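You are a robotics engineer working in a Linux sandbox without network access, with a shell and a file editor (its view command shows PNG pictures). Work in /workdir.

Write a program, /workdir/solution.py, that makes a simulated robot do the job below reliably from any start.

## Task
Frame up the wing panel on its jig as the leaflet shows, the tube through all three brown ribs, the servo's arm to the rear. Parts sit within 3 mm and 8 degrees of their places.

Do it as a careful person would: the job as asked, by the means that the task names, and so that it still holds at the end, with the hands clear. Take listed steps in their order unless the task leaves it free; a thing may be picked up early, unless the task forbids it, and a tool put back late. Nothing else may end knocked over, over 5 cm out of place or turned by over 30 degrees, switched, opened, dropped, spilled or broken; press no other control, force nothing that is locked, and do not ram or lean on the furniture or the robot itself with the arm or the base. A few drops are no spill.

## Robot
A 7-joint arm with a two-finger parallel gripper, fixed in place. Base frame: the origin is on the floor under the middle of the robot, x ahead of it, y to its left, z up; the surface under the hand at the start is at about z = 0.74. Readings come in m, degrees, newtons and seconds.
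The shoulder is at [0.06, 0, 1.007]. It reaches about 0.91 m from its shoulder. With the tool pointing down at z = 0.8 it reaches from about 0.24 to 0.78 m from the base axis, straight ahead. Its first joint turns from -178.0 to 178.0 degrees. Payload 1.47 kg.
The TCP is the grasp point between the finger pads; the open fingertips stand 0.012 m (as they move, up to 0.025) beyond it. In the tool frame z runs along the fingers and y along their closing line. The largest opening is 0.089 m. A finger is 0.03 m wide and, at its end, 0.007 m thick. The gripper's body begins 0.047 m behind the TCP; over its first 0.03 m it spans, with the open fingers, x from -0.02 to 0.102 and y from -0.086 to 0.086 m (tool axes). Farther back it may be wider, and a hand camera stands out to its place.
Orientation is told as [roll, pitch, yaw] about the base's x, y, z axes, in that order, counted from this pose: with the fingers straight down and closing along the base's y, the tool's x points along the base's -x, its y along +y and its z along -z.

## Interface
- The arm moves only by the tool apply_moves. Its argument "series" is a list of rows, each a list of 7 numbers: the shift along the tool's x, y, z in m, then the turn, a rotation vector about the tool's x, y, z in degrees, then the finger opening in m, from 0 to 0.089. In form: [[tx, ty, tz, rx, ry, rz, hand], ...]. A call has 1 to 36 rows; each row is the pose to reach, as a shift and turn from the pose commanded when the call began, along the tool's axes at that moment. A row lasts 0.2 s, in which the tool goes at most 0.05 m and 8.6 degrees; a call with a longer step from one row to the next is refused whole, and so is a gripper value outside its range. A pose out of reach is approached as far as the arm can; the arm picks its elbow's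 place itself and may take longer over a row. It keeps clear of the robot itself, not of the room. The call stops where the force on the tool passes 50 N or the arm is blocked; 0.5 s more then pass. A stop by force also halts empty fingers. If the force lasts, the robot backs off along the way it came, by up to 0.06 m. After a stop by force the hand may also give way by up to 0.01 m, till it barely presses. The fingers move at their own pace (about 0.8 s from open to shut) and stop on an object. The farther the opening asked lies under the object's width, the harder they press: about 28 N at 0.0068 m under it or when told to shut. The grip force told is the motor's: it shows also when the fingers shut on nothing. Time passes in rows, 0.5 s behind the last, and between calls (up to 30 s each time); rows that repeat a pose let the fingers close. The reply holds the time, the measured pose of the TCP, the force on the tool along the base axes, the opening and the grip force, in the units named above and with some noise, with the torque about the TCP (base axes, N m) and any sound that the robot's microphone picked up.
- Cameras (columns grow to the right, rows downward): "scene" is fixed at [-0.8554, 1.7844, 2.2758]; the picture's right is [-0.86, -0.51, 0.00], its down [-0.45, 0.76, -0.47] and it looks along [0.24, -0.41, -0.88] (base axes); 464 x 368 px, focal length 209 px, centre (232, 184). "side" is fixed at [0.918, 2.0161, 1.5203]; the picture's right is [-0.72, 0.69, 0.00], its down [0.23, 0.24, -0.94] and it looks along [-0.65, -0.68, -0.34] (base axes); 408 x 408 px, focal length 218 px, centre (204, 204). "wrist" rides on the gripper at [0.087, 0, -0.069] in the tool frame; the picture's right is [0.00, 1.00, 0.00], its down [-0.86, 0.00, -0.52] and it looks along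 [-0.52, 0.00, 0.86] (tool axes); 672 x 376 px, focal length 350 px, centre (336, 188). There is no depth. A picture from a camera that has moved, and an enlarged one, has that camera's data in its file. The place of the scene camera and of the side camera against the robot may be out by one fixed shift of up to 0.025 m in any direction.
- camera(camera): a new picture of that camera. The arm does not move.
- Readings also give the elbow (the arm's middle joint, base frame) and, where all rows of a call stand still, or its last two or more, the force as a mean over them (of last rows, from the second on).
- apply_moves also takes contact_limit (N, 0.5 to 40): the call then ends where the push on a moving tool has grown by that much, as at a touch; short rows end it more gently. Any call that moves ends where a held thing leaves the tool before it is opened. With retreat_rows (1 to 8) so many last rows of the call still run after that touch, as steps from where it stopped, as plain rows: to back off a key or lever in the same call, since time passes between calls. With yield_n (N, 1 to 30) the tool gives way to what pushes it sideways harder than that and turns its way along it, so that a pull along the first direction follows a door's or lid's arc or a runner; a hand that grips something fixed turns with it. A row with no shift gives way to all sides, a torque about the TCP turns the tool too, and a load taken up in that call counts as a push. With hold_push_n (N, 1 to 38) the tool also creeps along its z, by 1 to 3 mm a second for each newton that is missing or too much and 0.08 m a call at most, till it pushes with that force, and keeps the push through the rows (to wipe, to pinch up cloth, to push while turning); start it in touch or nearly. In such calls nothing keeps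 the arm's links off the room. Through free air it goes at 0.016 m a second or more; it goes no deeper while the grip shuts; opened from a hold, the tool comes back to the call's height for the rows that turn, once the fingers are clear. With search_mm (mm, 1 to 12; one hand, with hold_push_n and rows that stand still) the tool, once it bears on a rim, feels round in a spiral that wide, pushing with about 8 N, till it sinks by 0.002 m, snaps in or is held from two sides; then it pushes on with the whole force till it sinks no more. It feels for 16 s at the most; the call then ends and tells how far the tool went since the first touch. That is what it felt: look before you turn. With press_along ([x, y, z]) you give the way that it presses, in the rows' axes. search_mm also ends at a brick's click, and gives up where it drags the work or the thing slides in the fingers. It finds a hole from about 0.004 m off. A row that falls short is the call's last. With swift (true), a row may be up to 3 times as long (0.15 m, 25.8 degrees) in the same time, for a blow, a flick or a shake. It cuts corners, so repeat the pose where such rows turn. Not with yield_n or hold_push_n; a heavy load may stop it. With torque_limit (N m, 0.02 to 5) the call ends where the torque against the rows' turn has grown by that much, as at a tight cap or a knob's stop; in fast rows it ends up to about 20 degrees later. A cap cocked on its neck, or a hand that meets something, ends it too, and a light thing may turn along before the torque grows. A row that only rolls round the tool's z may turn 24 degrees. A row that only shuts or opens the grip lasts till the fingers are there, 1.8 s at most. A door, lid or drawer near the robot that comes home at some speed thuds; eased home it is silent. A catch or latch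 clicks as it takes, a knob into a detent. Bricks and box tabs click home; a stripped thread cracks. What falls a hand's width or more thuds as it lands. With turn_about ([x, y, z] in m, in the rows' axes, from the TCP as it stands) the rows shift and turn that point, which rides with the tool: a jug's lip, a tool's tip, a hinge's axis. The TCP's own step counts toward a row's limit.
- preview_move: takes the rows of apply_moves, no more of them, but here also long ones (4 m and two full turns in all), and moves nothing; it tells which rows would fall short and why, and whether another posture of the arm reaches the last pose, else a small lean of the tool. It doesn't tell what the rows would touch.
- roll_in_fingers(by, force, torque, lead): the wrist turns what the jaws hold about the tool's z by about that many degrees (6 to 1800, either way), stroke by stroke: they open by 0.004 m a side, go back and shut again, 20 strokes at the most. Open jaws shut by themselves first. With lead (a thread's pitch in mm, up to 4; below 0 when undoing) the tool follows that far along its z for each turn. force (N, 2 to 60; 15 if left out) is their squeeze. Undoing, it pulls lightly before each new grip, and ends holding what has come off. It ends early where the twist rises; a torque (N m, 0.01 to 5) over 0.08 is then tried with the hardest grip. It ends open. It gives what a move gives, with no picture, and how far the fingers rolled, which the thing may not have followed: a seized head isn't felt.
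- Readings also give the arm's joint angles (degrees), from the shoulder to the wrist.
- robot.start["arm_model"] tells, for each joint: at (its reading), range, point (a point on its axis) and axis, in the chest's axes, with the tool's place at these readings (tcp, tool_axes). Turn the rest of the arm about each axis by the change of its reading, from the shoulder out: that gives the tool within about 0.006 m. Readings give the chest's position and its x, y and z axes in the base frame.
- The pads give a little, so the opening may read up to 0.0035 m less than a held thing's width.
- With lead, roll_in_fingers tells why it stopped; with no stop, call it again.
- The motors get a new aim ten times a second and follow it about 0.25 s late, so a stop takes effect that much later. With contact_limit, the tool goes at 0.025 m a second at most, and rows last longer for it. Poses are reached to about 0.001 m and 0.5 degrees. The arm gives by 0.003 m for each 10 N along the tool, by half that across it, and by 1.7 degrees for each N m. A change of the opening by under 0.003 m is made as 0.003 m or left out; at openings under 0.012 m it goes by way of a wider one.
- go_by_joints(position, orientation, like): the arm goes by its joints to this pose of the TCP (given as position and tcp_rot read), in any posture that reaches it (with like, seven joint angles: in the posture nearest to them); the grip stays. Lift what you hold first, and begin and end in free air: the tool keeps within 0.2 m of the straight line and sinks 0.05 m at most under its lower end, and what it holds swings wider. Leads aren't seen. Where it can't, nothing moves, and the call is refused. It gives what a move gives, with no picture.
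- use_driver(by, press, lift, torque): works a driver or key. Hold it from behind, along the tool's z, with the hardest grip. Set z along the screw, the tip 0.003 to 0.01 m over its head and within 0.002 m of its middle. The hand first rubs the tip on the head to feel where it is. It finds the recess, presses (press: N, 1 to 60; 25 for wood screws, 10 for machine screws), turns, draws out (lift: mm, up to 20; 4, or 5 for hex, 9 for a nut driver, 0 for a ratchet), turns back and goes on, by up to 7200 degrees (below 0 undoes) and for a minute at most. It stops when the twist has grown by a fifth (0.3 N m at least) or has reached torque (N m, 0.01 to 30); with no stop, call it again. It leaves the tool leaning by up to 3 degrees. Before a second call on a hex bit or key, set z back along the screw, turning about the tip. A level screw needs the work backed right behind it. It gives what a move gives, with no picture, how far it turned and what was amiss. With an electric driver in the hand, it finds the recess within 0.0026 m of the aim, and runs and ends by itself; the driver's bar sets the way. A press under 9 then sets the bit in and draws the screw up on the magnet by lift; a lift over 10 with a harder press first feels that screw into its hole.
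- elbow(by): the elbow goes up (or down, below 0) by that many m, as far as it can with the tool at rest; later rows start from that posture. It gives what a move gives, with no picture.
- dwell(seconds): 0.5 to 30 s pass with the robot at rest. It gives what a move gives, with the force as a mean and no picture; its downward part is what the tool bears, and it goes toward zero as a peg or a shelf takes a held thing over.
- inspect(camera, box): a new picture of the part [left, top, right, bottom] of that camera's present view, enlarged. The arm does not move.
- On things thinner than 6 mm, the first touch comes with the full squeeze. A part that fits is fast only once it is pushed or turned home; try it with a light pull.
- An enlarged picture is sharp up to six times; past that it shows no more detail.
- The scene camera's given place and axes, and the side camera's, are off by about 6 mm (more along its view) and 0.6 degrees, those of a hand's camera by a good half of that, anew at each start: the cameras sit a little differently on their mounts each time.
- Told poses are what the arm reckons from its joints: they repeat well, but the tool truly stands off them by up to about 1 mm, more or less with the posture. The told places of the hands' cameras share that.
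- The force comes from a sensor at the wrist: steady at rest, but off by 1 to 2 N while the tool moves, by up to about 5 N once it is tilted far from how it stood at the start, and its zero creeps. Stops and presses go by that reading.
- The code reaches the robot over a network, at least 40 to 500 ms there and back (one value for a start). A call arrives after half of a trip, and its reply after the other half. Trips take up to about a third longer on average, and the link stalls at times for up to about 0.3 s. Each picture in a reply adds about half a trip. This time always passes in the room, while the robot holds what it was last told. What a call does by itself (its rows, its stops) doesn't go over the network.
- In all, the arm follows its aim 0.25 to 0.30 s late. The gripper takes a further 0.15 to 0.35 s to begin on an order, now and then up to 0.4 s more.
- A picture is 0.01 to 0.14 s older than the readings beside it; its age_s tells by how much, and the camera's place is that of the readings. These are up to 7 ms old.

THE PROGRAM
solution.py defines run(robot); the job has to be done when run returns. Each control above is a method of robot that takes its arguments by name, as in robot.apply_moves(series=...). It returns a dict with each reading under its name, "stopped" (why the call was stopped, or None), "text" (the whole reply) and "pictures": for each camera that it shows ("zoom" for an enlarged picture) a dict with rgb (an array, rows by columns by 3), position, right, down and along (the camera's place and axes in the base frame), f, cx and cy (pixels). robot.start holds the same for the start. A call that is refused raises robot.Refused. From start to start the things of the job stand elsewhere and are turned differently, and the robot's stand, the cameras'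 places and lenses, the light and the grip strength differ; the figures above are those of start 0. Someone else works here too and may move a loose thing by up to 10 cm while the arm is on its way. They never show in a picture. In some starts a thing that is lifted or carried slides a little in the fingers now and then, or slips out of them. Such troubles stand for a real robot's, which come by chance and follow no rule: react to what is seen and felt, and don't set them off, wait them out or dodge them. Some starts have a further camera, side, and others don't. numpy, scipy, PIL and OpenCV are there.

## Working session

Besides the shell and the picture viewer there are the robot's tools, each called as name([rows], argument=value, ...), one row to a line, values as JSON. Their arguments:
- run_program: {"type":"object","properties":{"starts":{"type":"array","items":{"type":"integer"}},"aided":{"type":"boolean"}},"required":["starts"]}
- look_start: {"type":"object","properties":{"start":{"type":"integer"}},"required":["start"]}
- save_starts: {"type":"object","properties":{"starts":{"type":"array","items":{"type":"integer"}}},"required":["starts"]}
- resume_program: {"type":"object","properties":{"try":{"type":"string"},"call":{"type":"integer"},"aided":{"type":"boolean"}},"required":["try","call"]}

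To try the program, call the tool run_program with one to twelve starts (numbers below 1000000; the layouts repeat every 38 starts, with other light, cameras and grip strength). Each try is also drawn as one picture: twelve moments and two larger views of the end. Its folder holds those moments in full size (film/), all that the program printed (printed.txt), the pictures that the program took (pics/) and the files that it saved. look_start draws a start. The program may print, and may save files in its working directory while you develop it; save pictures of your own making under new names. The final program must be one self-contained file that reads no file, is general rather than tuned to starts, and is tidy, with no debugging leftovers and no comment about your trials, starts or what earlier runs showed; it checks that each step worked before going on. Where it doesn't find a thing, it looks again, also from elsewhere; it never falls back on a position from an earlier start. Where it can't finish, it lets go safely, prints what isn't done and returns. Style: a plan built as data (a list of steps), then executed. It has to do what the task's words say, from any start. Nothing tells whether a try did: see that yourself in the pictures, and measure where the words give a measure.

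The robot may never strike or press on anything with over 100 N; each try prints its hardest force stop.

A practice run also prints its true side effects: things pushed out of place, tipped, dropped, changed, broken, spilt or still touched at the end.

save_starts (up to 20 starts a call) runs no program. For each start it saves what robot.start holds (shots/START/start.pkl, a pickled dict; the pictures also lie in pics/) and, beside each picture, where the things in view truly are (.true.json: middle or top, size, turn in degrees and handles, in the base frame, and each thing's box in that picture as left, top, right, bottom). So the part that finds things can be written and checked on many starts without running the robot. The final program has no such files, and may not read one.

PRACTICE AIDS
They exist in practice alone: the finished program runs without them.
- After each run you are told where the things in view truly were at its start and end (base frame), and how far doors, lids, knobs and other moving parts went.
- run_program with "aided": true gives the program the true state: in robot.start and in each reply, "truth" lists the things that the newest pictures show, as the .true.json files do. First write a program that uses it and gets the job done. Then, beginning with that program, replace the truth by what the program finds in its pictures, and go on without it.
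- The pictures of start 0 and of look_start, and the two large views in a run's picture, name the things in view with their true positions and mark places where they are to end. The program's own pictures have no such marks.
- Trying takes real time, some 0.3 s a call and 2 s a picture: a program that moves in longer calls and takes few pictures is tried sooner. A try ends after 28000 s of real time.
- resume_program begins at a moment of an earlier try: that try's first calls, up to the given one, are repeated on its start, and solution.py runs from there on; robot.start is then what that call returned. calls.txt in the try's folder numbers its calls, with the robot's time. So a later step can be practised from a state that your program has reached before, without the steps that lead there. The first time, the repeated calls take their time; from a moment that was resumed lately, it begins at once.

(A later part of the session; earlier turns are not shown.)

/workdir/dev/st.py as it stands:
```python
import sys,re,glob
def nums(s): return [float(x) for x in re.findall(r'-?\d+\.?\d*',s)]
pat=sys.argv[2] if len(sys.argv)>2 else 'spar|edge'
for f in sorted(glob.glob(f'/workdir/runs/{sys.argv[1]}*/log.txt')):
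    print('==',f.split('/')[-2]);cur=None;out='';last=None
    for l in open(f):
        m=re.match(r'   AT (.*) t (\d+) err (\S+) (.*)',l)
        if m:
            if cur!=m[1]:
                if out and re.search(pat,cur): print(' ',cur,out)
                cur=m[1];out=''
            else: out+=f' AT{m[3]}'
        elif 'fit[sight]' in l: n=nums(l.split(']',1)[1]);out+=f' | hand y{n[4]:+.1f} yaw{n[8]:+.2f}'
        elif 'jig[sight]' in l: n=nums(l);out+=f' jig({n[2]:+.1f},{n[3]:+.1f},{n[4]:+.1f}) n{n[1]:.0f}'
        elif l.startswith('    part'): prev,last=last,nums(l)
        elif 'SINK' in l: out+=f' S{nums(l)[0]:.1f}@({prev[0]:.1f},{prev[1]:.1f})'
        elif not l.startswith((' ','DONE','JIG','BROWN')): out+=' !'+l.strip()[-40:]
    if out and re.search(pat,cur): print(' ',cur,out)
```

run_program(starts=[0,6,10,105,108,8,41,99,111,55,200,201])

```text
start 0: the program ran to its end; ended at 262 s after 204 calls; force stops 0; side effects: none; picture: runs/028_start0/film.png
truly, at the start (base frame, m): tall slotted spar middle [0.5, -0.316, 0.757], turned 0.0 degrees; root rib middle [0.411, 0.248, 0.761], turned -90.0 degrees; root rib middle [0.576, 0.211, 0.761], turned -90.0 degrees; root rib middle [0.411, 0.137, 0.761], turned -90.0 degrees; wing rib middle [0.411, 0.285, 0.761], turned -90.0 degrees; wing rib middle [0.411, 0.211, 0.761], turned -90.0 degrees; wing rib middle [0.411, 0.174, 0.761], turned -90.0 degrees; wing rib middle [0.576, 0.285, 0.761], turned -90.0 degrees; wing rib middle [0.576, 0.248, 0.761], turned -90.0 degrees; wing rib middle [0.576, 0.174, 0.761], turned -90.0 degrees; carbon joiner tube middle [0.37, 0.02, 0.761], turned -90.0 degrees; carbon top spar middle [0.5, -0.384, 0.762], turned 0.0 degrees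; leading edge strip middle [0.5, -0.418, 0.766], turned 0.0 degrees; trailing edge strip middle [0.5, -0.464, 0.763], turned 0.0 degrees; sunscreen middle [0.365, 0.535, 0.781], turned -100.0 degrees; wing jig middle [0.52, -0.09, 0.759], turned -90.0 degrees
truly, at the end (base frame, m): tall slotted spar middle [0.498, -0.301, 0.754], turned 0.0 degrees; low slotted spar middle [0.5, -0.35, 0.755], turned 0.0 degrees; root rib middle [0.576, 0.211, 0.761], turned -90.0 degrees; root rib middle [0.411, 0.137, 0.761], turned -90.0 degrees; wing rib middle [0.411, 0.285, 0.761], turned -90.0 degrees; wing rib middle [0.411, 0.174, 0.761], turned -90.0 degrees; wing rib middle [0.576, 0.285, 0.761], turned -90.0 degrees; wing rib middle [0.576, 0.174, 0.761], turned -90.0 degrees; carbon joiner tube middle [0.37, 0.02, 0.761], turned -90.0 degrees; servo mount middle [0.335, -0.135, 0.759], turned -105.0 degrees; wing servo middle [0.384, -0.258, 0.764], turned 70.0 degrees; carbon top spar middle [0.5, -0.384, 0.762], turned 0.0 degrees; leading edge strip middle [0.5, -0.418, 0.766], turned 0.0 degrees; trailing edge strip middle [0.5, -0.464, 0.763], turned 0.0 degrees; green kit board middle [0.5, -0.09, 0.751], turned -90.0 degrees; wing jig middle [0.52, -0.09, 0.759], turned -90.0 degrees
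toppled tall spar -1 [   2.   19.    0.   -0.   -0. -110.]
tall spar: it is not between the fingers
tall spar: the fingers met something on the way down
tall spar: the fingers met something on the way down
FAILED tall spar it does not sit in its place

start 6: the program ran to its end; ended at 818 s after 485 calls; force stops 0; side effects: none; picture: runs/028_start6/film.png
truly, at the start (base frame, m): tall slotted spar middle [0.55, -0.366, 0.757], turned 0.0 degrees; low slotted spar middle [0.55, -0.4, 0.755], turned 0.0 degrees; root rib middle [0.461, 0.198, 0.761], turned -90.0 degrees; root rib middle [0.626, 0.161, 0.761], turned -90.0 degrees; root rib middle [0.461, 0.087, 0.761], turned -90.0 degrees; wing rib middle [0.461, 0.235, 0.761], turned -90.0 degrees; wing rib middle [0.461, 0.161, 0.761], turned -90.0 degrees; wing rib middle [0.461, 0.124, 0.761], turned -90.0 degrees; wing rib middle [0.626, 0.235, 0.761], turned -90.0 degrees; wing rib middle [0.626, 0.198, 0.761], turned -90.0 degrees; wing rib middle [0.626, 0.124, 0.761], turned -90.0 degrees; carbon joiner tube middle [0.42, -0.03, 0.761], turned -90.0 degrees; servo mount middle [0.381, -0.22, 0.759], turned -170.0 degrees; wing servo middle [0.415, -0.314, 0.764], turned -111.0 degrees; carbon top spar middle [0.55, -0.434, 0.762], turned 0.0 degrees; leading edge strip middle [0.55, -0.468, 0.766], turned 0.0 degrees
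truly, at the end (base frame, m): tall slotted spar middle [0.534, -0.14, 0.769], turned -90.0 degrees; low slotted spar middle [0.604, -0.141, 0.767], turned -90.0 degrees; root rib middle [0.461, 0.198, 0.761], turned -90.0 degrees; root rib middle [0.626, 0.161, 0.761], turned -90.0 degrees; root rib middle [0.461, 0.087, 0.761], turned -90.0 degrees; wing rib middle [0.461, 0.235, 0.761], turned -90.0 degrees; wing rib middle [0.461, 0.161, 0.761], turned -90.0 degrees; wing rib middle [0.461, 0.124, 0.761], turned -90.0 degrees; wing rib middle [0.626, 0.235, 0.761], turned -90.0 degrees; wing rib middle [0.626, 0.198, 0.761], turned -90.0 degrees; wing rib middle [0.566, -0.301, 0.779], turned -90.0 degrees; carbon joiner tube middle [0.42, -0.03, 0.761], turned -90.0 degrees; servo mount middle [0.381, -0.22, 0.759], turned -170.0 degrees; wing servo middle [0.415, -0.314, 0.764], turned -111.0 degrees; carbon top spar middle [0.55, -0.434, 0.762], turned 0.0 degrees; leading edge strip middle [0.55, -0.468, 0.766], turned 0.0 degrees
toppled tall spar 1 [  0. -10.   0.   0.   0. -50.]
tall spar: it has fallen over
toppled pale rib at -160 mm 1 [-4. 60. 16.  0.  0. 10.]
FAILED pale rib at -160 mm it does not sit in its place

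start 10: the program ran to its end; ended at 270 s after 213 calls; force stops 0; side effects: none; picture: runs/028_start10/film.png
truly, at the start (base frame, m): tall slotted spar middle [0.55, -0.166, 0.757], turned 0.0 degrees; low slotted spar middle [0.55, -0.2, 0.755], turned 0.0 degrees; root rib middle [0.461, 0.398, 0.761], turned -90.0 degrees; root rib middle [0.626, 0.361, 0.761], turned -90.0 degrees; root rib middle [0.461, 0.287, 0.761], turned -90.0 degrees; wing rib middle [0.461, 0.435, 0.761], turned -90.0 degrees; wing rib middle [0.461, 0.361, 0.761], turned -90.0 degrees; wing rib middle [0.461, 0.324, 0.761], turned -90.0 degrees; wing rib middle [0.626, 0.435, 0.761], turned -90.0 degrees; wing rib middle [0.626, 0.398, 0.761], turned -90.0 degrees; wing rib middle [0.626, 0.324, 0.761], turned -90.0 degrees; carbon joiner tube middle [0.42, 0.17, 0.761], turned -90.0 degrees; servo mount middle [0.415, 0.021, 0.759], turned 0.0 degrees; wing servo middle [0.418, -0.07, 0.764], turned -90.0 degrees; carbon top spar middle [0.55, -0.234, 0.762], turned 0.0 degrees; leading edge strip middle [0.55, -0.268, 0.766], turned 0.0 degrees
truly, at the end (base frame, m): tall slotted spar middle [0.563, -0.179, 0.754], turned 0.0 degrees; low slotted spar middle [0.55, -0.2, 0.755], turned 0.0 degrees; root rib middle [0.461, 0.398, 0.761], turned -90.0 degrees; root rib middle [0.626, 0.361, 0.761], turned -90.0 degrees; root rib middle [0.461, 0.287, 0.761], turned -90.0 degrees; wing rib middle [0.461, 0.435, 0.761], turned -90.0 degrees; wing rib middle [0.461, 0.361, 0.761], turned -90.0 degrees; wing rib middle [0.461, 0.324, 0.761], turned -90.0 degrees; wing rib middle [0.626, 0.435, 0.761], turned -90.0 degrees; wing rib middle [0.626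, 0.398, 0.761], turned -90.0 degrees; wing rib middle [0.626, 0.324, 0.761], turned -90.0 degrees; carbon joiner tube middle [0.42, 0.17, 0.761], turned -90.0 degrees; servo mount middle [0.415, 0.02, 0.759], turned 0.0 degrees; wing servo middle [0.418, -0.07, 0.764], turned -90.0 degrees; carbon top spar middle [0.55, -0.234, 0.762], turned 0.0 degrees; leading edge strip middle [0.55, -0.268, 0.766], turned 0.0 degrees
toppled tall spar 1 [  7. -10.   0.   0.   0. -78.]
tall spar: the fingers met something on the way down
tall spar: the fingers met something on the way down
tall spar: it has fallen over
FAILED tall spar it does not sit in its place

start 105: the program ran to its end; ended at 992 s after 739 calls; force stops 0; side effects: none; picture: runs/028_start105/film.png
truly, at the start (base frame, m): tall slotted spar middle [0.65, -0.366, 0.757], turned 0.0 degrees; low slotted spar middle [0.65, -0.4, 0.755], turned 0.0 degrees; root rib middle [0.561, 0.198, 0.761], turned -90.0 degrees; root rib middle [0.726, 0.161, 0.761], turned -90.0 degrees; root rib middle [0.561, 0.087, 0.761], turned -90.0 degrees; wing rib middle [0.561, 0.235, 0.761], turned -90.0 degrees; wing rib middle [0.561, 0.161, 0.761], turned -90.0 degrees; wing rib middle [0.561, 0.124, 0.761], turned -90.0 degrees; wing rib middle [0.726, 0.235, 0.761], turned -90.0 degrees; wing rib middle [0.726, 0.198, 0.761], turned -90.0 degrees; wing rib middle [0.726, 0.124, 0.761], turned -90.0 degrees; carbon joiner tube middle [0.52, -0.03, 0.761], turned -90.0 degrees; servo mount middle [0.515, -0.179, 0.759], turned 0.0 degrees; carbon top spar middle [0.65, -0.434, 0.762], turned 0.0 degrees; leading edge strip middle [0.65, -0.468, 0.766], turned 0.0 degrees; trailing edge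 strip middle [0.65, -0.514, 0.763], turned 0.0 degrees
truly, at the end (base frame, m): tall slotted spar middle [0.633, -0.14, 0.769], turned -90.0 degrees; low slotted spar middle [0.703, -0.14, 0.767], turned -90.0 degrees; root rib middle [0.665, 0.02, 0.773], turned -90.0 degrees; root rib middle [0.665, -0.02, 0.773], turned -90.0 degrees; root rib middle [0.665, -0.06, 0.773], turned -90.0 degrees; wing rib middle [0.665, -0.1, 0.773], turned -90.0 degrees; wing rib middle [0.665, -0.22, 0.773], turned -90.0 degrees; wing rib middle [0.665, -0.26, 0.773], turned -90.0 degrees; wing rib middle [0.665, -0.14, 0.773], turned -90.0 degrees; wing rib middle [0.665, -0.18, 0.773], turned -90.0 degrees; wing rib middle [0.665, -0.3, 0.773], turned -90.0 degrees; servo mount middle [0.668, -0.2, 0.771], turned -90.0 degrees; carbon top spar middle [0.633, -0.139, 0.783], turned -90.0 degrees; leading edge strip middle [0.598, -0.14, 0.768], turned -90.0 degrees; trailing edge strip middle [0.74, -0.14, 0.765], turned -90.0 degrees; green kit board middle [0.65, -0.14, 0.751], turned -90.0 degrees
The wing panel is framed up.

start 108: the program ran to its end; ended at 1129 s after 830 calls; force stops 0; side effects: none; picture: runs/028_start108/film.png
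truly, at the start (base frame, m): tall slotted spar middle [0.65, -0.366, 0.757], turned 0.0 degrees; low slotted spar middle [0.65, -0.4, 0.755], turned 0.0 degrees; root rib middle [0.561, 0.198, 0.761], turned -90.0 degrees; root rib middle [0.726, 0.161, 0.761], turned -90.0 degrees; root rib middle [0.561, 0.087, 0.761], turned -90.0 degrees; wing rib middle [0.561, 0.235, 0.761], turned -90.0 degrees; wing rib middle [0.561, 0.161, 0.761], turned -90.0 degrees; wing rib middle [0.561, 0.124, 0.761], turned -90.0 degrees; wing rib middle [0.726, 0.235, 0.761], turned -90.0 degrees; wing rib middle [0.726, 0.198, 0.761], turned -90.0 degrees; wing rib middle [0.726, 0.124, 0.761], turned -90.0 degrees; carbon joiner tube middle [0.52, -0.03, 0.761], turned -90.0 degrees; servo mount middle [0.513, -0.143, 0.759], turned 91.0 degrees; wing servo middle [0.484, -0.331, 0.764], turned -147.0 degrees; carbon top spar middle [0.65, -0.434, 0.762], turned 0.0 degrees; leading edge strip middle [0.65, -0.468, 0.766], turned 0.0 degrees
truly, at the end (base frame, m): tall slotted spar middle [0.634, -0.14, 0.769], turned -90.0 degrees; low slotted spar middle [0.704, -0.14, 0.767], turned -90.0 degrees; root rib middle [0.666, 0.02, 0.773], turned -90.0 degrees; root rib middle [0.666, -0.02, 0.773], turned -90.0 degrees; root rib middle [0.666, -0.06, 0.773], turned -90.0 degrees; wing rib middle [0.666, -0.1, 0.773], turned -90.0 degrees; wing rib middle [0.666, -0.22, 0.773], turned -90.0 degrees; wing rib middle [0.666, -0.26, 0.773], turned -90.0 degrees; wing rib middle [0.666, -0.14, 0.773], turned -90.0 degrees; wing rib middle [0.666, -0.18, 0.773], turned -90.0 degrees; wing rib middle [0.666, -0.3, 0.773], turned -90.0 degrees; carbon joiner tube middle [0.657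, 0.001, 0.772], turned -90.0 degrees; carbon top spar middle [0.634, -0.14, 0.783], turned -90.0 degrees; leading edge strip middle [0.598, -0.139, 0.768], turned -90.0 degrees; trailing edge strip middle [0.741, -0.14, 0.765], turned -90.0 degrees; green kit board middle [0.65, -0.14, 0.751], turned -90.0 degrees
The wing panel is framed up.

start 8: the program ran to its end; ended at 736 s after 565 calls; force stops 0; side effects: none; picture: runs/028_start8/film.png
truly, at the start (base frame, m): tall slotted spar middle [0.6, -0.316, 0.757], turned 0.0 degrees; low slotted spar middle [0.6, -0.35, 0.755], turned 0.0 degrees; root rib middle [0.511, 0.248, 0.761], turned -90.0 degrees; root rib middle [0.676, 0.211, 0.761], turned -90.0 degrees; root rib middle [0.511, 0.137, 0.761], turned -90.0 degrees; wing rib middle [0.511, 0.285, 0.761], turned -90.0 degrees; wing rib middle [0.511, 0.211, 0.761], turned -90.0 degrees; wing rib middle [0.511, 0.174, 0.761], turned -90.0 degrees; wing rib middle [0.676, 0.285, 0.761], turned -90.0 degrees; wing rib middle [0.676, 0.248, 0.761], turned -90.0 degrees; wing rib middle [0.676, 0.174, 0.761], turned -90.0 degrees; carbon joiner tube middle [0.47, 0.02, 0.761], turned -90.0 degrees; servo mount middle [0.456, -0.159, 0.759], turned -139.0 degrees; wing servo middle [0.461, -0.247, 0.764], turned 46.0 degrees; carbon top spar middle [0.6, -0.384, 0.762], turned 0.0 degrees; leading edge strip middle [0.6, -0.418, 0.766], turned 0.0 degrees
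truly, at the end (base frame, m): tall slotted spar middle [0.579, -0.091, 0.773], turned -88.0 degrees; low slotted spar middle [0.653, -0.091, 0.767], turned -90.0 degrees; root rib middle [0.511, 0.248, 0.761], turned -90.0 degrees; root rib middle [0.676, 0.211, 0.761], turned -90.0 degrees; root rib middle [0.511, 0.137, 0.761], turned -90.0 degrees; wing rib middle [0.511, 0.285, 0.761], turned -90.0 degrees; wing rib middle [0.613, -0.171, 0.779], turned -90.0 degrees; wing rib middle [0.615, -0.211, 0.777], turned -90.0 degrees; wing rib middle [0.676, 0.285, 0.761], turned -90.0 degrees; wing rib middle [0.676, 0.248, 0.761], turned -90.0 degrees; wing rib middle [0.616, -0.251, 0.778], turned -90.0 degrees; carbon joiner tube middle [0.47, 0.02, 0.761], turned -90.0 degrees; servo mount middle [0.456, -0.16, 0.759], turned -139.0 degrees; wing servo middle [0.461, -0.247, 0.764], turned 46.0 degrees; carbon top spar middle [0.6, -0.384, 0.762], turned 0.0 degrees; leading edge strip middle [0.6, -0.418, 0.766], turned 0.0 degrees
pale rib at -80 mm: it does not go into its place
Could not put in the pale rib at -80 mm: it does not sit in its place.
Not done: put in the pale rib at -80 mm; put in the pale rib at -40 mm; put in the pale rib at 0 mm; put in the pale rib at 40 mm; put in the brown rib at 80 mm; put in the brown rib at 120 mm; put in the brown rib at 160 mm; put in the tube; put in the servo mount; put in the servo; put in the trailing edge; put in the leading edge; put in the top spar; clear the hand

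start 41: the program ran to its end; ended at 1645 s after 963 calls; force stops 0; side effects: none; picture: runs/028_start41/film.png
truly, at the start (base frame, m): tall slotted spar middle [0.65, -0.266, 0.757], turned 0.0 degrees; low slotted spar middle [0.65, -0.3, 0.755], turned 0.0 degrees; root rib middle [0.561, 0.298, 0.761], turned -90.0 degrees; root rib middle [0.726, 0.261, 0.761], turned -90.0 degrees; root rib middle [0.561, 0.187, 0.761], turned -90.0 degrees; wing rib middle [0.561, 0.335, 0.761], turned -90.0 degrees; wing rib middle [0.561, 0.261, 0.761], turned -90.0 degrees; wing rib middle [0.561, 0.224, 0.761], turned -90.0 degrees; wing rib middle [0.726, 0.335, 0.761], turned -90.0 degrees; wing rib middle [0.726, 0.298, 0.761], turned -90.0 degrees; wing rib middle [0.726, 0.224, 0.761], turned -90.0 degrees; carbon joiner tube middle [0.52, 0.07, 0.761], turned -90.0 degrees; servo mount middle [0.473, -0.114, 0.759], turned -92.0 degrees; carbon top spar middle [0.65, -0.334, 0.762], turned 0.0 degrees; leading edge strip middle [0.65, -0.368, 0.766], turned 0.0 degrees; trailing edge strip middle [0.65, -0.414, 0.763], turned 0.0 degrees
truly, at the end (base frame, m): tall slotted spar middle [0.633, -0.04, 0.769], turned -90.0 degrees; root rib middle [0.665, 0.12, 0.773], turned -90.0 degrees; root rib middle [0.665, 0.08, 0.773], turned -90.0 degrees; root rib middle [0.665, 0.04, 0.773], turned -90.0 degrees; wing rib middle [0.665, 0.0, 0.773], turned -90.0 degrees; wing rib middle [0.665, -0.12, 0.773], turned -90.0 degrees; wing rib middle [0.665, -0.161, 0.773], turned -90.0 degrees; wing rib middle [0.665, -0.04, 0.773], turned -90.0 degrees; wing rib middle [0.665, -0.08, 0.773], turned -90.0 degrees; wing rib middle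 [0.665, -0.2, 0.773], turned -90.0 degrees; carbon top spar middle [0.632, -0.04, 0.783], turned -90.0 degrees; leading edge strip middle [0.597, -0.04, 0.768], turned -90.0 degrees; trailing edge strip middle [0.74, -0.04, 0.765], turned -90.0 degrees; green kit board middle [0.65, -0.04, 0.751], turned -90.0 degrees; wing jig middle [0.669, -0.041, 0.759], turned -90.0 degrees; wing panel leaflet middle [0.968, 0.08, 0.873], turned -93.0 degrees
pale rib at -120 mm: it is not between the fingers
pale rib at -120 mm: the fingers met something on the way down
pale rib at -120 mm: the fingers met something on the way down
pale rib at -120 mm: the fingers met something on the way down
The wing panel is framed up.

start 99: the program ran to its end; ended at 1712 s after 1108 calls; force stops 0; side effects: none; picture: runs/028_start99/film.png
truly, at the start (base frame, m): tall slotted spar middle [0.65, -0.316, 0.757], turned 0.0 degrees; low slotted spar middle [0.65, -0.35, 0.755], turned 0.0 degrees; root rib middle [0.726, 0.211, 0.761], turned -90.0 degrees; root rib middle [0.561, 0.137, 0.761], turned -90.0 degrees; wing rib middle [0.726, 0.174, 0.761], turned -90.0 degrees; carbon joiner tube middle [0.52, 0.02, 0.761], turned -90.0 degrees; servo mount middle [0.478, -0.127, 0.759], turned -80.0 degrees; wing servo middle [0.534, -0.228, 0.764], turned 135.0 degrees; carbon top spar middle [0.65, -0.384, 0.762], turned 0.0 degrees; leading edge strip middle [0.65, -0.418, 0.766], turned 0.0 degrees; trailing edge strip middle [0.65, -0.464, 0.763], turned 0.0 degrees; green kit board middle [0.65, -0.09, 0.751], turned -90.0 degrees
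truly, at the end (base frame, m): tall slotted spar middle [0.633, -0.091, 0.769], turned -90.0 degrees; low slotted spar middle [0.703, -0.091, 0.767], turned -90.0 degrees; root rib middle [0.665, 0.069, 0.773], turned -90.0 degrees; root rib middle [0.665, 0.029, 0.773], turned -90.0 degrees; root rib middle [0.665, -0.011, 0.773], turned -90.0 degrees; wing rib middle [0.665, -0.051, 0.773], turned -90.0 degrees; wing rib middle [0.665, -0.17, 0.773], turned -90.0 degrees; wing rib middle [0.665, -0.21, 0.773], turned -90.0 degrees; wing rib middle [0.665, -0.09, 0.773], turned -90.0 degrees; wing rib middle [0.665, -0.13, 0.773], turned -90.0 degrees; wing rib middle [0.665, -0.25, 0.773], turned -90.0 degrees; carbon joiner tube middle [0.654, 0.049, 0.772], turned -90.0 degrees; servo mount middle [0.657, -0.151, 0.78], turned -91.0 degrees; wing servo middle [0.534, -0.228, 0.764], turned 135.0 degrees; leading edge strip middle [0.65, -0.418, 0.766], turned 0.0 degrees; trailing edge strip middle [0.65, -0.464, 0.763], turned 0.0 degrees
low spar: it does not go into its place
tube: it does not go through the ribs
servo mount: it is not between the fingers
servo mount: it is not to be seen
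servo mount: it is not to be seen
servo mount: it is not to be seen
servo mount: it is not to be seen
servo mount: it is not to be seen
Traceback (most recent call last):
  File "solution.py", line 1413, in run
    try: (globals().get('test') or run0)(robot)
         ~~~~~~~~~~~~~~~~~~~~~~~~~~~~~~~^^^^^^^
  File "solution.py", line 1315, in test
    if mode is None: return run0(robot)
                            ~~~~^^^^^^^
  File "solution.py", line 1278, in run
    action(builder, *arguments)
    ~~~~~~^^^^^^^^^^^^^^^^^^^^^
  File "solution.py", line 1383, in g
    r=f(self,*a,**k);after(self,r,*a);return r
  File "solution.py", line 1206, in install
    pose = self.locate(part)
  File "solution.py", line 1383, in g
    r=f(self,*a,**k);after(self,r,*a);return r
  File "solution.py", line 950, in locate
    return self.search(part) if pose is None else pose
           ~~~~~~~~~~~^^^^^^
  File "solution.py", line 923, in search
    views = self.overlook(spots)
  File "solution.py", line 885, in overlook
    self.cruise(self.arm.within_reach(stance), 90)
    ~~~~~~~~~~~^^^^^^^^^^^^^^^^^^^^^^^^^^^^^^^^^^^
  File "solution.py", line 865, in cruise
    self.arm.go(self.aloft(self.arm.pose, height), pace=12, rest=0)
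    ~~~~~~~~~~~^^^^^^^^^^^^^^^^^^^^^^^^^^^^^^^^^^^^^^^^^^^^^^^^^^^^
  File "solution.py", line 631, in go
    if not self.move(goal, **options):
           ~~~~~~~~~^^^^^^^^^^^^^^^^^
  File "solution.py", line 622, in move
    if not self.rows(steps + steps[-1:] * rest, **options):
           ~~~~~~~~~^^^^^^^^^^^^^^^^^^^^^^^^^^^^^^^^^^^^^^
  File "solution.py", line 1371, in rows2
    if time.time()-LAST['t0']>CAP: raise SystemError('time cap')
                                   ^^^^^^^^^^^^^^^^^^^^^^^^^^^^^
SystemError: time cap

start 111: the program ran to its end; ended at 1146 s after 841 calls; force stops 0; side effects: none; picture: runs/028_start111/film.png
truly, at the start (base frame, m): tall slotted spar middle [0.6, -0.216, 0.757], turned 0.0 degrees; low slotted spar middle [0.6, -0.25, 0.755], turned 0.0 degrees; root rib middle [0.511, 0.348, 0.761], turned -90.0 degrees; root rib middle [0.676, 0.311, 0.761], turned -90.0 degrees; root rib middle [0.511, 0.237, 0.761], turned -90.0 degrees; wing rib middle [0.511, 0.385, 0.761], turned -90.0 degrees; wing rib middle [0.511, 0.311, 0.761], turned -90.0 degrees; wing rib middle [0.511, 0.274, 0.761], turned -90.0 degrees; wing rib middle [0.676, 0.385, 0.761], turned -90.0 degrees; wing rib middle [0.676, 0.348, 0.761], turned -90.0 degrees; wing rib middle [0.676, 0.274, 0.761], turned -90.0 degrees; carbon joiner tube middle [0.47, 0.12, 0.761], turned -90.0 degrees; servo mount middle [0.413, 0.013, 0.757], turned -158.0 degrees; wing servo middle [0.425, 0.096, 0.764], turned -20.0 degrees; carbon top spar middle [0.6, -0.284, 0.762], turned 0.0 degrees; leading edge strip middle [0.6, -0.318, 0.766], turned 0.0 degrees
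truly, at the end (base frame, m): root rib middle [0.616, 0.17, 0.773], turned -90.0 degrees; root rib middle [0.616, 0.13, 0.773], turned -90.0 degrees; root rib middle [0.616, 0.09, 0.773], turned -90.0 degrees; wing rib middle [0.616, 0.05, 0.773], turned -90.0 degrees; wing rib middle [0.615, -0.07, 0.773], turned -90.0 degrees; wing rib middle [0.615, -0.11, 0.773], turned -90.0 degrees; wing rib middle [0.615, 0.01, 0.773], turned -90.0 degrees; wing rib middle [0.615, -0.03, 0.773], turned -90.0 degrees; wing rib middle [0.615, -0.15, 0.773], turned -90.0 degrees; carbon top spar middle [0.583, 0.01, 0.783], turned -90.0 degrees; leading edge strip middle [0.548, 0.009, 0.768], turned -90.0 degrees; green kit board middle [0.6, 0.01, 0.751], turned -90.0 degrees; wing jig middle [0.62, 0.01, 0.759], turned -90.0 degrees; teal mailer front wall middle [0.727, 0.01, 0.596], turned to 0.0 degrees (shut 90.0, open 0.0)
truly, parts that move: teal mailer front wall turns from 90 (shut) to 0 (open) degrees: 0 at the start, 0 to 0 on the way, 0 at the end
The wing panel is framed up.

start 55: the program ran to its end; ended at 1486 s after 973 calls; force stops 0; side effects: none; picture: runs/028_start55/film.png
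truly, at the start (base frame, m): tall slotted spar middle [0.65, -0.316, 0.757], turned 0.0 degrees; low slotted spar middle [0.65, -0.35, 0.755], turned 0.0 degrees; root rib middle [0.561, 0.248, 0.761], turned -90.0 degrees; root rib middle [0.726, 0.211, 0.761], turned -90.0 degrees; root rib middle [0.561, 0.137, 0.761], turned -90.0 degrees; wing rib middle [0.561, 0.285, 0.761], turned -90.0 degrees; wing rib middle [0.561, 0.211, 0.761], turned -90.0 degrees; wing rib middle [0.561, 0.174, 0.761], turned -90.0 degrees; wing rib middle [0.726, 0.285, 0.761], turned -90.0 degrees; wing rib middle [0.726, 0.248, 0.761], turned -90.0 degrees; wing rib middle [0.726, 0.174, 0.761], turned -90.0 degrees; carbon joiner tube middle [0.52, 0.02, 0.761], turned -90.0 degrees; servo mount middle [0.512, -0.186, 0.759], turned 37.0 degrees; wing servo middle [0.537, -0.257, 0.764], turned 74.0 degrees; carbon top spar middle [0.65, -0.384, 0.762], turned 0.0 degrees; leading edge strip middle [0.65, -0.418, 0.766], turned 0.0 degrees
truly, at the end (base frame, m): tall slotted spar middle [0.633, -0.091, 0.769], turned -90.0 degrees; low slotted spar middle [0.703, -0.091, 0.767], turned -90.0 degrees; root rib middle [0.665, 0.069, 0.773], turned -90.0 degrees; root rib middle [0.665, 0.029, 0.773], turned -90.0 degrees; root rib middle [0.665, -0.011, 0.773], turned -90.0 degrees; wing rib middle [0.665, -0.05, 0.773], turned -90.0 degrees; wing rib middle [0.665, -0.171, 0.773], turned -90.0 degrees; wing rib middle [0.665, -0.21, 0.773], turned -90.0 degrees; wing rib middle [0.665, -0.09, 0.773], turned -90.0 degrees; wing rib middle [0.665, -0.131, 0.773], turned -90.0 degrees; wing rib middle [0.665, -0.251, 0.773], turned -90.0 degrees; carbon top spar middle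 [0.632, -0.089, 0.783], turned -90.0 degrees; leading edge strip middle [0.597, -0.09, 0.768], turned -90.0 degrees; trailing edge strip middle [0.74, -0.091, 0.765], turned -90.0 degrees; green kit board middle [0.65, -0.09, 0.751], turned -90.0 degrees; wing jig middle [0.669, -0.09, 0.759], turned -90.0 degrees
tube: it does not go through the ribs
The wing panel is framed up.

start 200: the program ran to its end; ended at 1058 s after 747 calls; force stops 0; side effects: none; picture: runs/028_start200/film.png
truly, at the start (base frame, m): tall slotted spar middle [0.55, -0.166, 0.757], turned 0.0 degrees; low slotted spar middle [0.55, -0.2, 0.755], turned 0.0 degrees; root rib middle [0.461, 0.398, 0.761], turned -90.0 degrees; root rib middle [0.626, 0.361, 0.761], turned -90.0 degrees; root rib middle [0.461, 0.287, 0.761], turned -90.0 degrees; wing rib middle [0.461, 0.435, 0.761], turned -90.0 degrees; wing rib middle [0.461, 0.361, 0.761], turned -90.0 degrees; wing rib middle [0.461, 0.324, 0.761], turned -90.0 degrees; wing rib middle [0.626, 0.435, 0.761], turned -90.0 degrees; wing rib middle [0.626, 0.398, 0.761], turned -90.0 degrees; wing rib middle [0.626, 0.324, 0.761], turned -90.0 degrees; carbon joiner tube middle [0.42, 0.17, 0.761], turned -90.0 degrees; servo mount middle [0.415, 0.021, 0.759], turned 0.0 degrees; wing servo middle [0.418, -0.07, 0.764], turned -90.0 degrees; carbon top spar middle [0.55, -0.234, 0.762], turned 0.0 degrees; leading edge strip middle [0.55, -0.268, 0.766], turned 0.0 degrees
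truly, at the end (base frame, m): tall slotted spar middle [0.534, 0.06, 0.769], turned -90.0 degrees; root rib middle [0.567, 0.22, 0.773], turned -90.0 degrees; root rib middle [0.567, 0.18, 0.773], turned -90.0 degrees; root rib middle [0.567, 0.14, 0.773], turned -90.0 degrees; wing rib middle [0.567, 0.1, 0.773], turned -90.0 degrees; wing rib middle [0.567, -0.02, 0.773], turned -90.0 degrees; wing rib middle [0.567, -0.06, 0.773], turned -90.0 degrees; wing rib middle [0.567, 0.06, 0.773], turned -90.0 degrees; wing rib middle [0.567, 0.02, 0.773], turned -90.0 degrees; wing rib middle [0.567, -0.1, 0.773], turned -90.0 degrees; carbon top spar middle [0.534, 0.059, 0.783], turned -90.0 degrees; leading edge strip middle [0.498, 0.059, 0.768], turned -90.0 degrees; trailing edge strip middle [0.642, 0.059, 0.765], turned -90.0 degrees; green kit board middle [0.55, 0.06, 0.751], turned -90.0 degrees; wing jig middle [0.57, 0.06, 0.759], turned -90.0 degrees
The wing panel is framed up.

start 201: the program ran to its end; ended at 1222 s after 871 calls; force stops 0; side effects: none; picture: runs/028_start201/film.png
truly, at the start (base frame, m): tall slotted spar middle [0.55, -0.366, 0.757], turned 0.0 degrees; low slotted spar middle [0.55, -0.4, 0.755], turned 0.0 degrees; root rib middle [0.461, 0.198, 0.761], turned -90.0 degrees; root rib middle [0.626, 0.161, 0.761], turned -90.0 degrees; root rib middle [0.461, 0.087, 0.761], turned -90.0 degrees; wing rib middle [0.461, 0.235, 0.761], turned -90.0 degrees; wing rib middle [0.461, 0.161, 0.761], turned -90.0 degrees; wing rib middle [0.461, 0.124, 0.761], turned -90.0 degrees; wing rib middle [0.626, 0.235, 0.761], turned -90.0 degrees; wing rib middle [0.626, 0.198, 0.761], turned -90.0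 degrees; wing rib middle [0.626, 0.124, 0.761], turned -90.0 degrees; carbon joiner tube middle [0.42, -0.03, 0.761], turned -90.0 degrees; servo mount middle [0.389, -0.288, 0.759], turned 126.0 degrees; wing servo middle [0.376, -0.095, 0.764], turned 113.0 degrees; carbon top spar middle [0.55, -0.434, 0.762], turned 0.0 degrees; leading edge strip middle [0.55, -0.468, 0.766], turned 0.0 degrees
truly, at the end (base frame, m): tall slotted spar middle [0.534, -0.141, 0.769], turned -90.0 degrees; low slotted spar middle [0.604, -0.141, 0.767], turned -90.0 degrees; root rib middle [0.567, 0.019, 0.773], turned -90.0 degrees; root rib middle [0.567, -0.021, 0.773], turned -89.0 degrees; root rib middle [0.567, -0.061, 0.773], turned -89.0 degrees; wing rib middle [0.567, -0.101, 0.773], turned -90.0 degrees; wing rib middle [0.567, -0.221, 0.773], turned -90.0 degrees; wing rib middle [0.567, -0.261, 0.773], turned -90.0 degrees; wing rib middle [0.567, -0.141, 0.773], turned -90.0 degrees; wing rib middle [0.567, -0.181, 0.773], turned -90.0 degrees; wing rib middle [0.567, -0.301, 0.773], turned -89.0 degrees; servo mount middle [0.569, -0.201, 0.771], turned -90.0 degrees; wing servo middle [0.571, -0.202, 0.779], turned -90.0 degrees; carbon top spar middle [0.535, -0.14, 0.783], turned -90.0 degrees; leading edge strip middle [0.498, -0.14, 0.768], turned -90.0 degrees; trailing edge strip middle [0.642, -0.14, 0.765], turned -90.0 degrees
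low spar: it is not between the fingers
servo mount: it is not between the fingers
servo mount: the fingers met something on the way down
The wing panel is framed up.
```

```bash
cd /workdir; python3 dev/st.py 028_start8 '.'; cut -c1-140 runs/028_start8/log.txt | sed -n 3,125p
```

```text
== 028_start8
  tall spar  | hand y-0.9 yaw-0.10 jig(+0.0,+0.1,+0.1) n394 S4.2@(-35.8,-0.2) S0.1@(-37.3,2.1) AT0.9
  low spar  | hand y-0.9 yaw-0.07 jig(-0.2,+0.6,-0.1) n347 S4.2@(33.1,1.2) S-0.0@(32.5,2.7) AT0.8
  pale rib at -160 mm  | hand y-0.8 yaw+0.12 jig(-0.1,+0.7,-0.3) n332 S0.5@(-4.0,-159.2) AT0.6
  pale rib at -120 mm  | hand y-0.8 yaw+0.15 jig(-0.1,+0.7,-0.3) n360 S0.2@(-4.2,-119.2) AT0.7
  pale rib at -80 mm  | hand y-0.6 yaw-0.30 jig(-0.3,+0.3,-0.6) n355 S13.1@(-3.8,-79.6) !at -80 mm: it does not go into its place S11.6@(-108.4,301.2) AT395.8 | hand y-0.6 yaw-0.07 jig(-0.5,-0.5,-0.5) n325 S9.1@(-5.0,-80.5) S5.7@(-6.5,-78.7) AT5.9 S5.4@(-4.7,-78.5) AT5.9 S5.4@(-5.7,-79.2) AT6.3 S6.2@(-5.0,-79.8) AT4.6 S4.7@(-3.2,-79.4) AT6.1 !at -80 mm: it does not sit in its place. !dge; put in the top spar; clear the hand
   fit[measure] n16 0.95 702 [ 0.35  0.19  0.78  0.04 -0.02  0.05] 
   AT tall spar t 53 err 226.7 [ -20.02 -225.84  -11.1     0.07    0.04   -0.  ] 
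   GRASP [-20.   0.   3.] yaw 0 (0, 14)
   fit[take] n17 1.00 257 [ 0.    0.11  0.   -0.02  0.   -0.01] 
    tips c [ -39.65 -225.68   -2.15] F [0.4  0.   0.5  0.   0.04 0.  ] w 14.0 
    tips c [ -39.36 -225.48   -8.85] F [0.1 0.  0.4 0.  0.  0. ] w 14.0 
   fit[sight] n18 1.00 168 [ 0.   -0.87  0.   -0.   -0.   -0.1 ] 
   jig[sight] 0.98 394 [ 0.02  0.11  0.11 -0.    0.    0.  ]
    part c [-36.18   0.21  13.89] F [-0.12 -0.05  0.19  0.   -0.03  0.  ] w 2.8 
    part c [-36.19   0.57  12.43] F [-0.1  -0.06  0.03 -0.01 -0.04  0.  ] w 2.8 
    part   [-35.79   0.27  10.83] F [-0.08 -0.12 -0.09  0.04 -0.03  0.  ] w 2.8 
    part   [-37.06  -0.03   8.63] F [ 0.01 -0.03  0.25 -0.04 -0.02  0.02] w 2.8 
    part   [-36.02  -0.07   6.84] F [-1.28 -0.08  1.89 -0.16  0.    0.1 ] w 3.2 
    part   [-35.93  -0.07   5.23] F [-0.87  0.1   1.4  -0.17 -0.01  0.09] w 3.2 
    part   [-35.93  -0.12   4.5 ] F [-1.95  0.47  4.44 -0.12  0.    0.1 ] w 3.2 
    part   [-35.83  -0.08   4.47] F [-3.06  0.58  6.6  -0.08  0.02  0.11] w 3.2 
    part   [-35.83  -0.18   4.36] F [-2.17  0.77  7.75 -0.07  0.01  0.1 ] w 3.2 
    part   [-37.12   0.22   4.57] F [ 0.64 -0.06  2.4  -0.03 -0.08  0.03] w 2.8 
   SINK 4.2
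    part   [-37.22   0.17   4.43] F [ 0.31  1.6   4.5  -0.08 -0.08  0.  ] w 2.8 
    part   [-37.01  -0.63   4.13] F [-0.11  2.22  4.87 -0.08 -0.06  0.  ] w 2.8 
    part   [-37.11  -1.43   4.53] F [-0.14  2.21  4.9  -0.05 -0.06  0.  ] w 2.8 
    part   [-37.16  -1.53   4.53] F [ 0.91  0.35  4.18 -0.03 -0.08  0.02] w 2.8 
    part   [-37.4   -1.53   4.53] F [ 1.28 -0.81  3.85 -0.01 -0.09  0.01] w 2.8 
    part   [-37.4   -1.33   4.43] F [-0.48 -1.83  6.04 -0.08 -0.05  0.04] w 2.8 
    part   [-37.68   0.17   4.43] F [ 0.26 -1.79  4.24 -0.13 -0.06 -0.02] w 2.8 
    part   [-37.79   0.47   4.43] F [ 0.26 -1.85  4.23 -0.03 -0.06  0.01] w 2.8 
    part   [-37.06   1.87   2.26] F [ 0.34 -2.49  3.64  0.14 -0.09  0.06] w 3.2 
   RUB drops
    part   [-37.26   2.07   1.16] F [ 1.51 -3.03  1.95  0.17 -0.08  0.07] w 3.2 
    part   [-37.26   2.07   0.26] F [ 0.57 -2.07  3.2   0.16 -0.06  0.04] w 2.8 
    part   [-37.26   2.07   0.16] F [-1.05 -1.65  6.46  0.14 -0.03  0.05] w 2.8 
    part   [-37.27   2.06   0.26] F [ 0.79 -0.92  0.95  0.12 -0.06  0.02] w 2.8 
   SINK 0.1
   fit[measure] n22 0.93 394 [ 0.03 -0.32  0.56  0.51 -0.29 -0.04] 
   AT tall spar t 116 err 0.9 [-36.15  -0.51   0.75   0.46  -0.28 -89.97] [ 0.51 -0.15  0.75  0.46 -0.28  0.03]
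DONE tall spar t 116 real 202
   fit[measure] n26 0.95 508 [ 0.28  0.19  0.7   0.3  -0.08  0.15] 
   AT low spar t 126 err 266.1 [ -19.29 -260.46  -10.77    0.21   -0.01    0.15] 
   GRASP [-20.   0.   3.] yaw 0 (0, 14)
   fit[take] n27 0.99 479 [ 0.   -0.1   0.02 -0.07  0.01 -0.11] 
    tips c [ -39.68 -260.04   -2.97] F [ 0.1   0.1   0.1  -0.01  0.01  0.  ] w 14.8 
    tips c [ -39.99 -260.23   -9.27] F [0.2  0.   0.   0.   0.02 0.  ] w 14.8 
   fit[sight] n28 1.00 213 [ 0.   -0.92  0.   -0.   -0.   -0.07] 
   jig[sight] 0.92 347 [-0.2   0.61 -0.1  -0.    0.   -0.06]
    part c [33.54  0.31 13.93] F [ 0.05 -0.02  0.04 -0.01  0.    0.  ] w 2.8 
    part c [34.51  0.71 12.13] F [-0.04  0.08  0.17 -0.02 -0.02  0.  ] w 2.8 
    part   [33.41  0.6  10.03] F [-0.04  0.01  0.1  -0.01 -0.03  0.  ] w 2.8 
    part   [33.77  0.01  8.53] F [-0.12  0.02  0.93 -0.19 -0.02  0.  ] w 2.8 
    part   [33.57  1.11  6.53] F [-0.3  -0.33  1.54 -0.17 -0.02  0.01] w 2.8 
    part   [33.77  1.31  4.83] F [ 0.01  0.25  1.   -0.16 -0.03  0.02] w 2.8 
    part   [33.9   1.15  4.1 ] F [-1.51  0.7   4.09 -0.12  0.03  0.03] w 2.8 
    part   [34.    1.05  4.1 ] F [-2.52  0.93  5.97 -0.08  0.04  0.02] w 2.8 
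    part   [34.1   1.    3.96] F [-3.36  1.2   7.69 -0.05  0.06  0.03] w 2.8 
    part   [33.06  1.2   4.06] F [ 0.7  -0.52  2.38 -0.09 -0.02 -0.01] w 2.8 
    part   [32.58  1.4   4.06] F [ 0.24 -0.05  0.98  0.01  0.   -0.03] w 3.2 
   SINK 4.2
    part   [32.58  0.4   3.96] F [ 1.15  1.15  1.9  -0.03 -0.03 -0.06] w 3.2 
    part   [32.73  0.    3.96] F [-0.56  2.19  4.87 -0.04  0.01 -0.06] w 3.2 
    part   [32.93 -0.2   3.96] F [-0.29  1.36  4.7   0.05  0.01 -0.02] w 2.8 
    part   [32.98 -0.3   3.96] F [-0.54  0.55  6.01  0.07  0.01 -0.01] w 2.8 
    part   [32.54  0.2   3.96] F [ 0.93 -1.22  3.96  0.02 -0.04 -0.02] w 2.8 
    part   [32.39  0.6   3.96] F [ 0.81 -1.61  5.22  0.06 -0.03  0.  ] w 2.8 
    part   [32.77  2.35  3.23] F [ 1.02 -1.69  2.91  0.05 -0.04  0.02] w 2.8 
    part   [32.42  2.7   2.16] F [ 2.76 -3.36  2.23  0.06 -0.07  0.04] w 2.8 
   RUB drops
    part   [32.49  2.75 -0.17] F [ 0.96 -2.42  2.59  0.06 -0.05  0.01] w 2.8 
    part   [32.47  2.7  -0.23] F [-0.91 -1.21  4.7   0.02  0.01  0.  ] w 2.8 
    part   [32.57  2.7  -0.24] F [-0.32 -0.7   6.04  0.01 -0.03 -0.01] w 2.8 
    part   [32.47  2.7  -0.14] F [ 2.75 -1.59  0.96  0.   -0.07 -0.01] w 2.8 
    part   [32.47  2.7  -0.13] F [ 0.49 -2.36  1.43  0.02 -0.03  0.  ] w 2.8 
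    part   [32.81  2.75  0.3 ] F [-0.18 -2.37  0.05 -0.1  -0.01  0.01] w 2.8 
   SINK -0.0
   fit[measure] n32 0.94 407 [-0.01 -0.08  0.62  0.14  0.13  0.16] 
   AT low spar t 190 err 0.8 [ 34.13  -0.23   0.72   0.1    0.19 -89.91] [0.23 0.13 0.72 0.1  0.19 0.09]
DONE low spar t 190 real 382
   fit[measure] n34 0.94 147 [-0.76  0.23  0.27 -0.09 -0.22 -0.  ] 
   AT pale rib at -160 mm t 196 err 428.0 [ 55.89 263.61 -11.4   -0.07  -0.11   0.03] 
   GRASP [-8.  0.  8.] yaw 0 (0, 14)
   fit[take] n35 0.98 94 [ 0.27  0.08  0.01 -0.02  0.    0.09] 
    tips c [ 47.38 264.31   1.54] F [ 0.1   0.1   0.   -0.02  0.01  0.  ] w 14.8 
    tips c [ 47.78 264.21  -4.06] F [ 0.1   0.    0.   -0.01  0.02  0.  ] w 14.8 
   fit[sight] n36 1.00 53 [ 0.   -0.81 -0.   -0.    0.    0.12] 
   jig[sight] 0.99 332 [-0.14  0.74 -0.27  0.07 -0.04 -0.09]
    part c [  -4.39 -159.95   18.05] F [-0.03  0.01 -0.04 -0.01 -0.03  0.  ] w 3.2 
    part c [  -4.74 -158.9    16.73] F [-0.06  0.07 -0.13 -0.03 -0.02  0.  ] w 3.2 
    part   [  -4.65 -159.     14.73] F [ 0.01  0.02 -0.18 -0.01 -0.02  0.  ] w 3.2 
    part   [  -3.65 -158.8    12.73] F [-0.05  0.02 -0.21 -0.02 -0.04  0.01] w 3.2 
    part   [  -4.65 -158.9    10.83] F [ 0.03  0.01 -0.24 -0.01 -0.01  0.  ] w 3.2 
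    part   [  -4.25 -159.1     8.73] F [ 0.06  0.1  -0.18 -0.02 -0.01 -0.01] w 3.2 
    part   [  -4.56 -159.      6.43] F [-0.01  0.09 -0.12 -0.02 -0.03  0.  ] w 3.2 
    part   [  -4.46 -159.1     4.43] F [ 0.02  0.11 -0.16 -0.02 -0.02 -0.01] w 3.2 
    part   [  -4.16 -159.      2.33] F [ 0.    0.18 -0.02 -0.02 -0.03  0.  ] w 3.2 
    part   [  -4.27 -159.1     0.53] F [ 0.01  0.15 -0.03 -0.02 -0.02 -0.01] w 3.2 
    part   [  -4.18 -159.1     0.2 ] F [-0.66  0.64  2.71 -0.01  0.13 -0.01] w 3.2 
    part   [  -3.98 -159.21    0.  ] F [-1.72  1.29  4.81  0.01  0.15 -0.04] w 3.2 
    part   [  -5.22 -158.9     0.12] F [ 0.26 -0.07  1.13 -0.02  0.01 -0.01] w 3.2 
   SINK 0.5
   fit[measure] n38 0.84 112 [-0.18  0.13  0.3   0.24 -0.89 -0.21] 
   AT pale rib at -160 mm t 243 err 0.6 [  -4.26 -159.67    0.2     0.28   -0.87   -0.24] [-0.26  0.33  0.2   0.28 -0.87 -0.24]
DONE pale rib at -160 mm t 243 real 489
   fit[measure] n40 0.92 146 [-0.76  0.26  0.09 -0.11 -0.15  0.06] 
   AT pale rib at -120 mm t 248 err 398.1 [-108.88  263.89  -11.06   -0.11   -0.14   -0.05] 
   GRASP [-8.  0.  8.] yaw 0 (0, 14)
   fit[take] n41 0.98 96 [ 0.29  0.15  0.01 -0.02  0.    0.07] 
    tips c [-117.26  264.66    1.18] F [-0.1   0.1  -0.1   0.01 -0.01  0.  ] w 14.8 
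    tips c [-117.27  264.46   -4.62] F [ 0.    0.   -0.1   0.02  0.01  0.  ] w 14.8 
   fit[sight] n42 1.00 52 [ 0.   -0.82 -0.   -0.    0.    0.15] 
   jig[sight] 0.99 360 [-0.08  0.66 -0.29  0.11 -0.05 -0.09]
    part c [  -4.22 -119.74   18.42] F [-0.04 -0.16  0.03  0.01 -0.01  0.  ] w 3.2 
    part c [  -4.42 -118.84   16.42] F [ 0.06 -0.18  0.09  0.03 -0.01  0.  ] w 3.2 
    part   [  -4.23 -119.8    14.52] F [-0.01 -0.17 -0.01  0.02 -0.01  0.  ] w 3.2 
    part   [  -4.43 -118.7    12.32] F [-0.1  -0.18  0.05  0.01 -0.02  0.  ] w 3.2 
    part   [  -4.03 -119.64   10.22] F [ 0.02  0.29  0.22  0.02 -0.01 -0.01] w 3.2 
    part   [  -4.04 -119.64    7.92] F [ 0.02  0.27  0.11  0.01 -0.01 -0.01] w 3.2 
    part   [  -4.54 -119.34    6.82] F [-0.02 -0.02  0.14  0.01 -0.03  0.01] w 3.2 
    part   [  -4.74 -119.4     4.72] F [-0.07  0.27  0.19  0.   -0.02 -0.01] w 3.2 
    part   [  -3.89 -118.95    2.72] F [-0.27  0.23  0.4  -0.01 -0.02  0.  ] w 3.2 
    part   [  -4.24 -119.05    0.51] F [-0.08 -0.06  0.04  0.01 -0.02  0.  ] w 3.2 
    part   [  -4.1 -119.2   -0.4] F [-0.13  0.08  2.13  0.    0.08  0.01] w 3.2 
    part   [  -4.15 -119.2    -0.39] F [ 1.05  0.26  3.79  0.01  0.1  -0.01] w 3.2 
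    part   [  -4.2 -119.2   -0.4] F [0.   0.1  2.78 0.01 0.09 0.  ] w 3.2 
    part   [  -4.14 -119.      0.41] F [ 0.1  -0.11  0.21  0.    0.01  0.  ] w 3.2 
```

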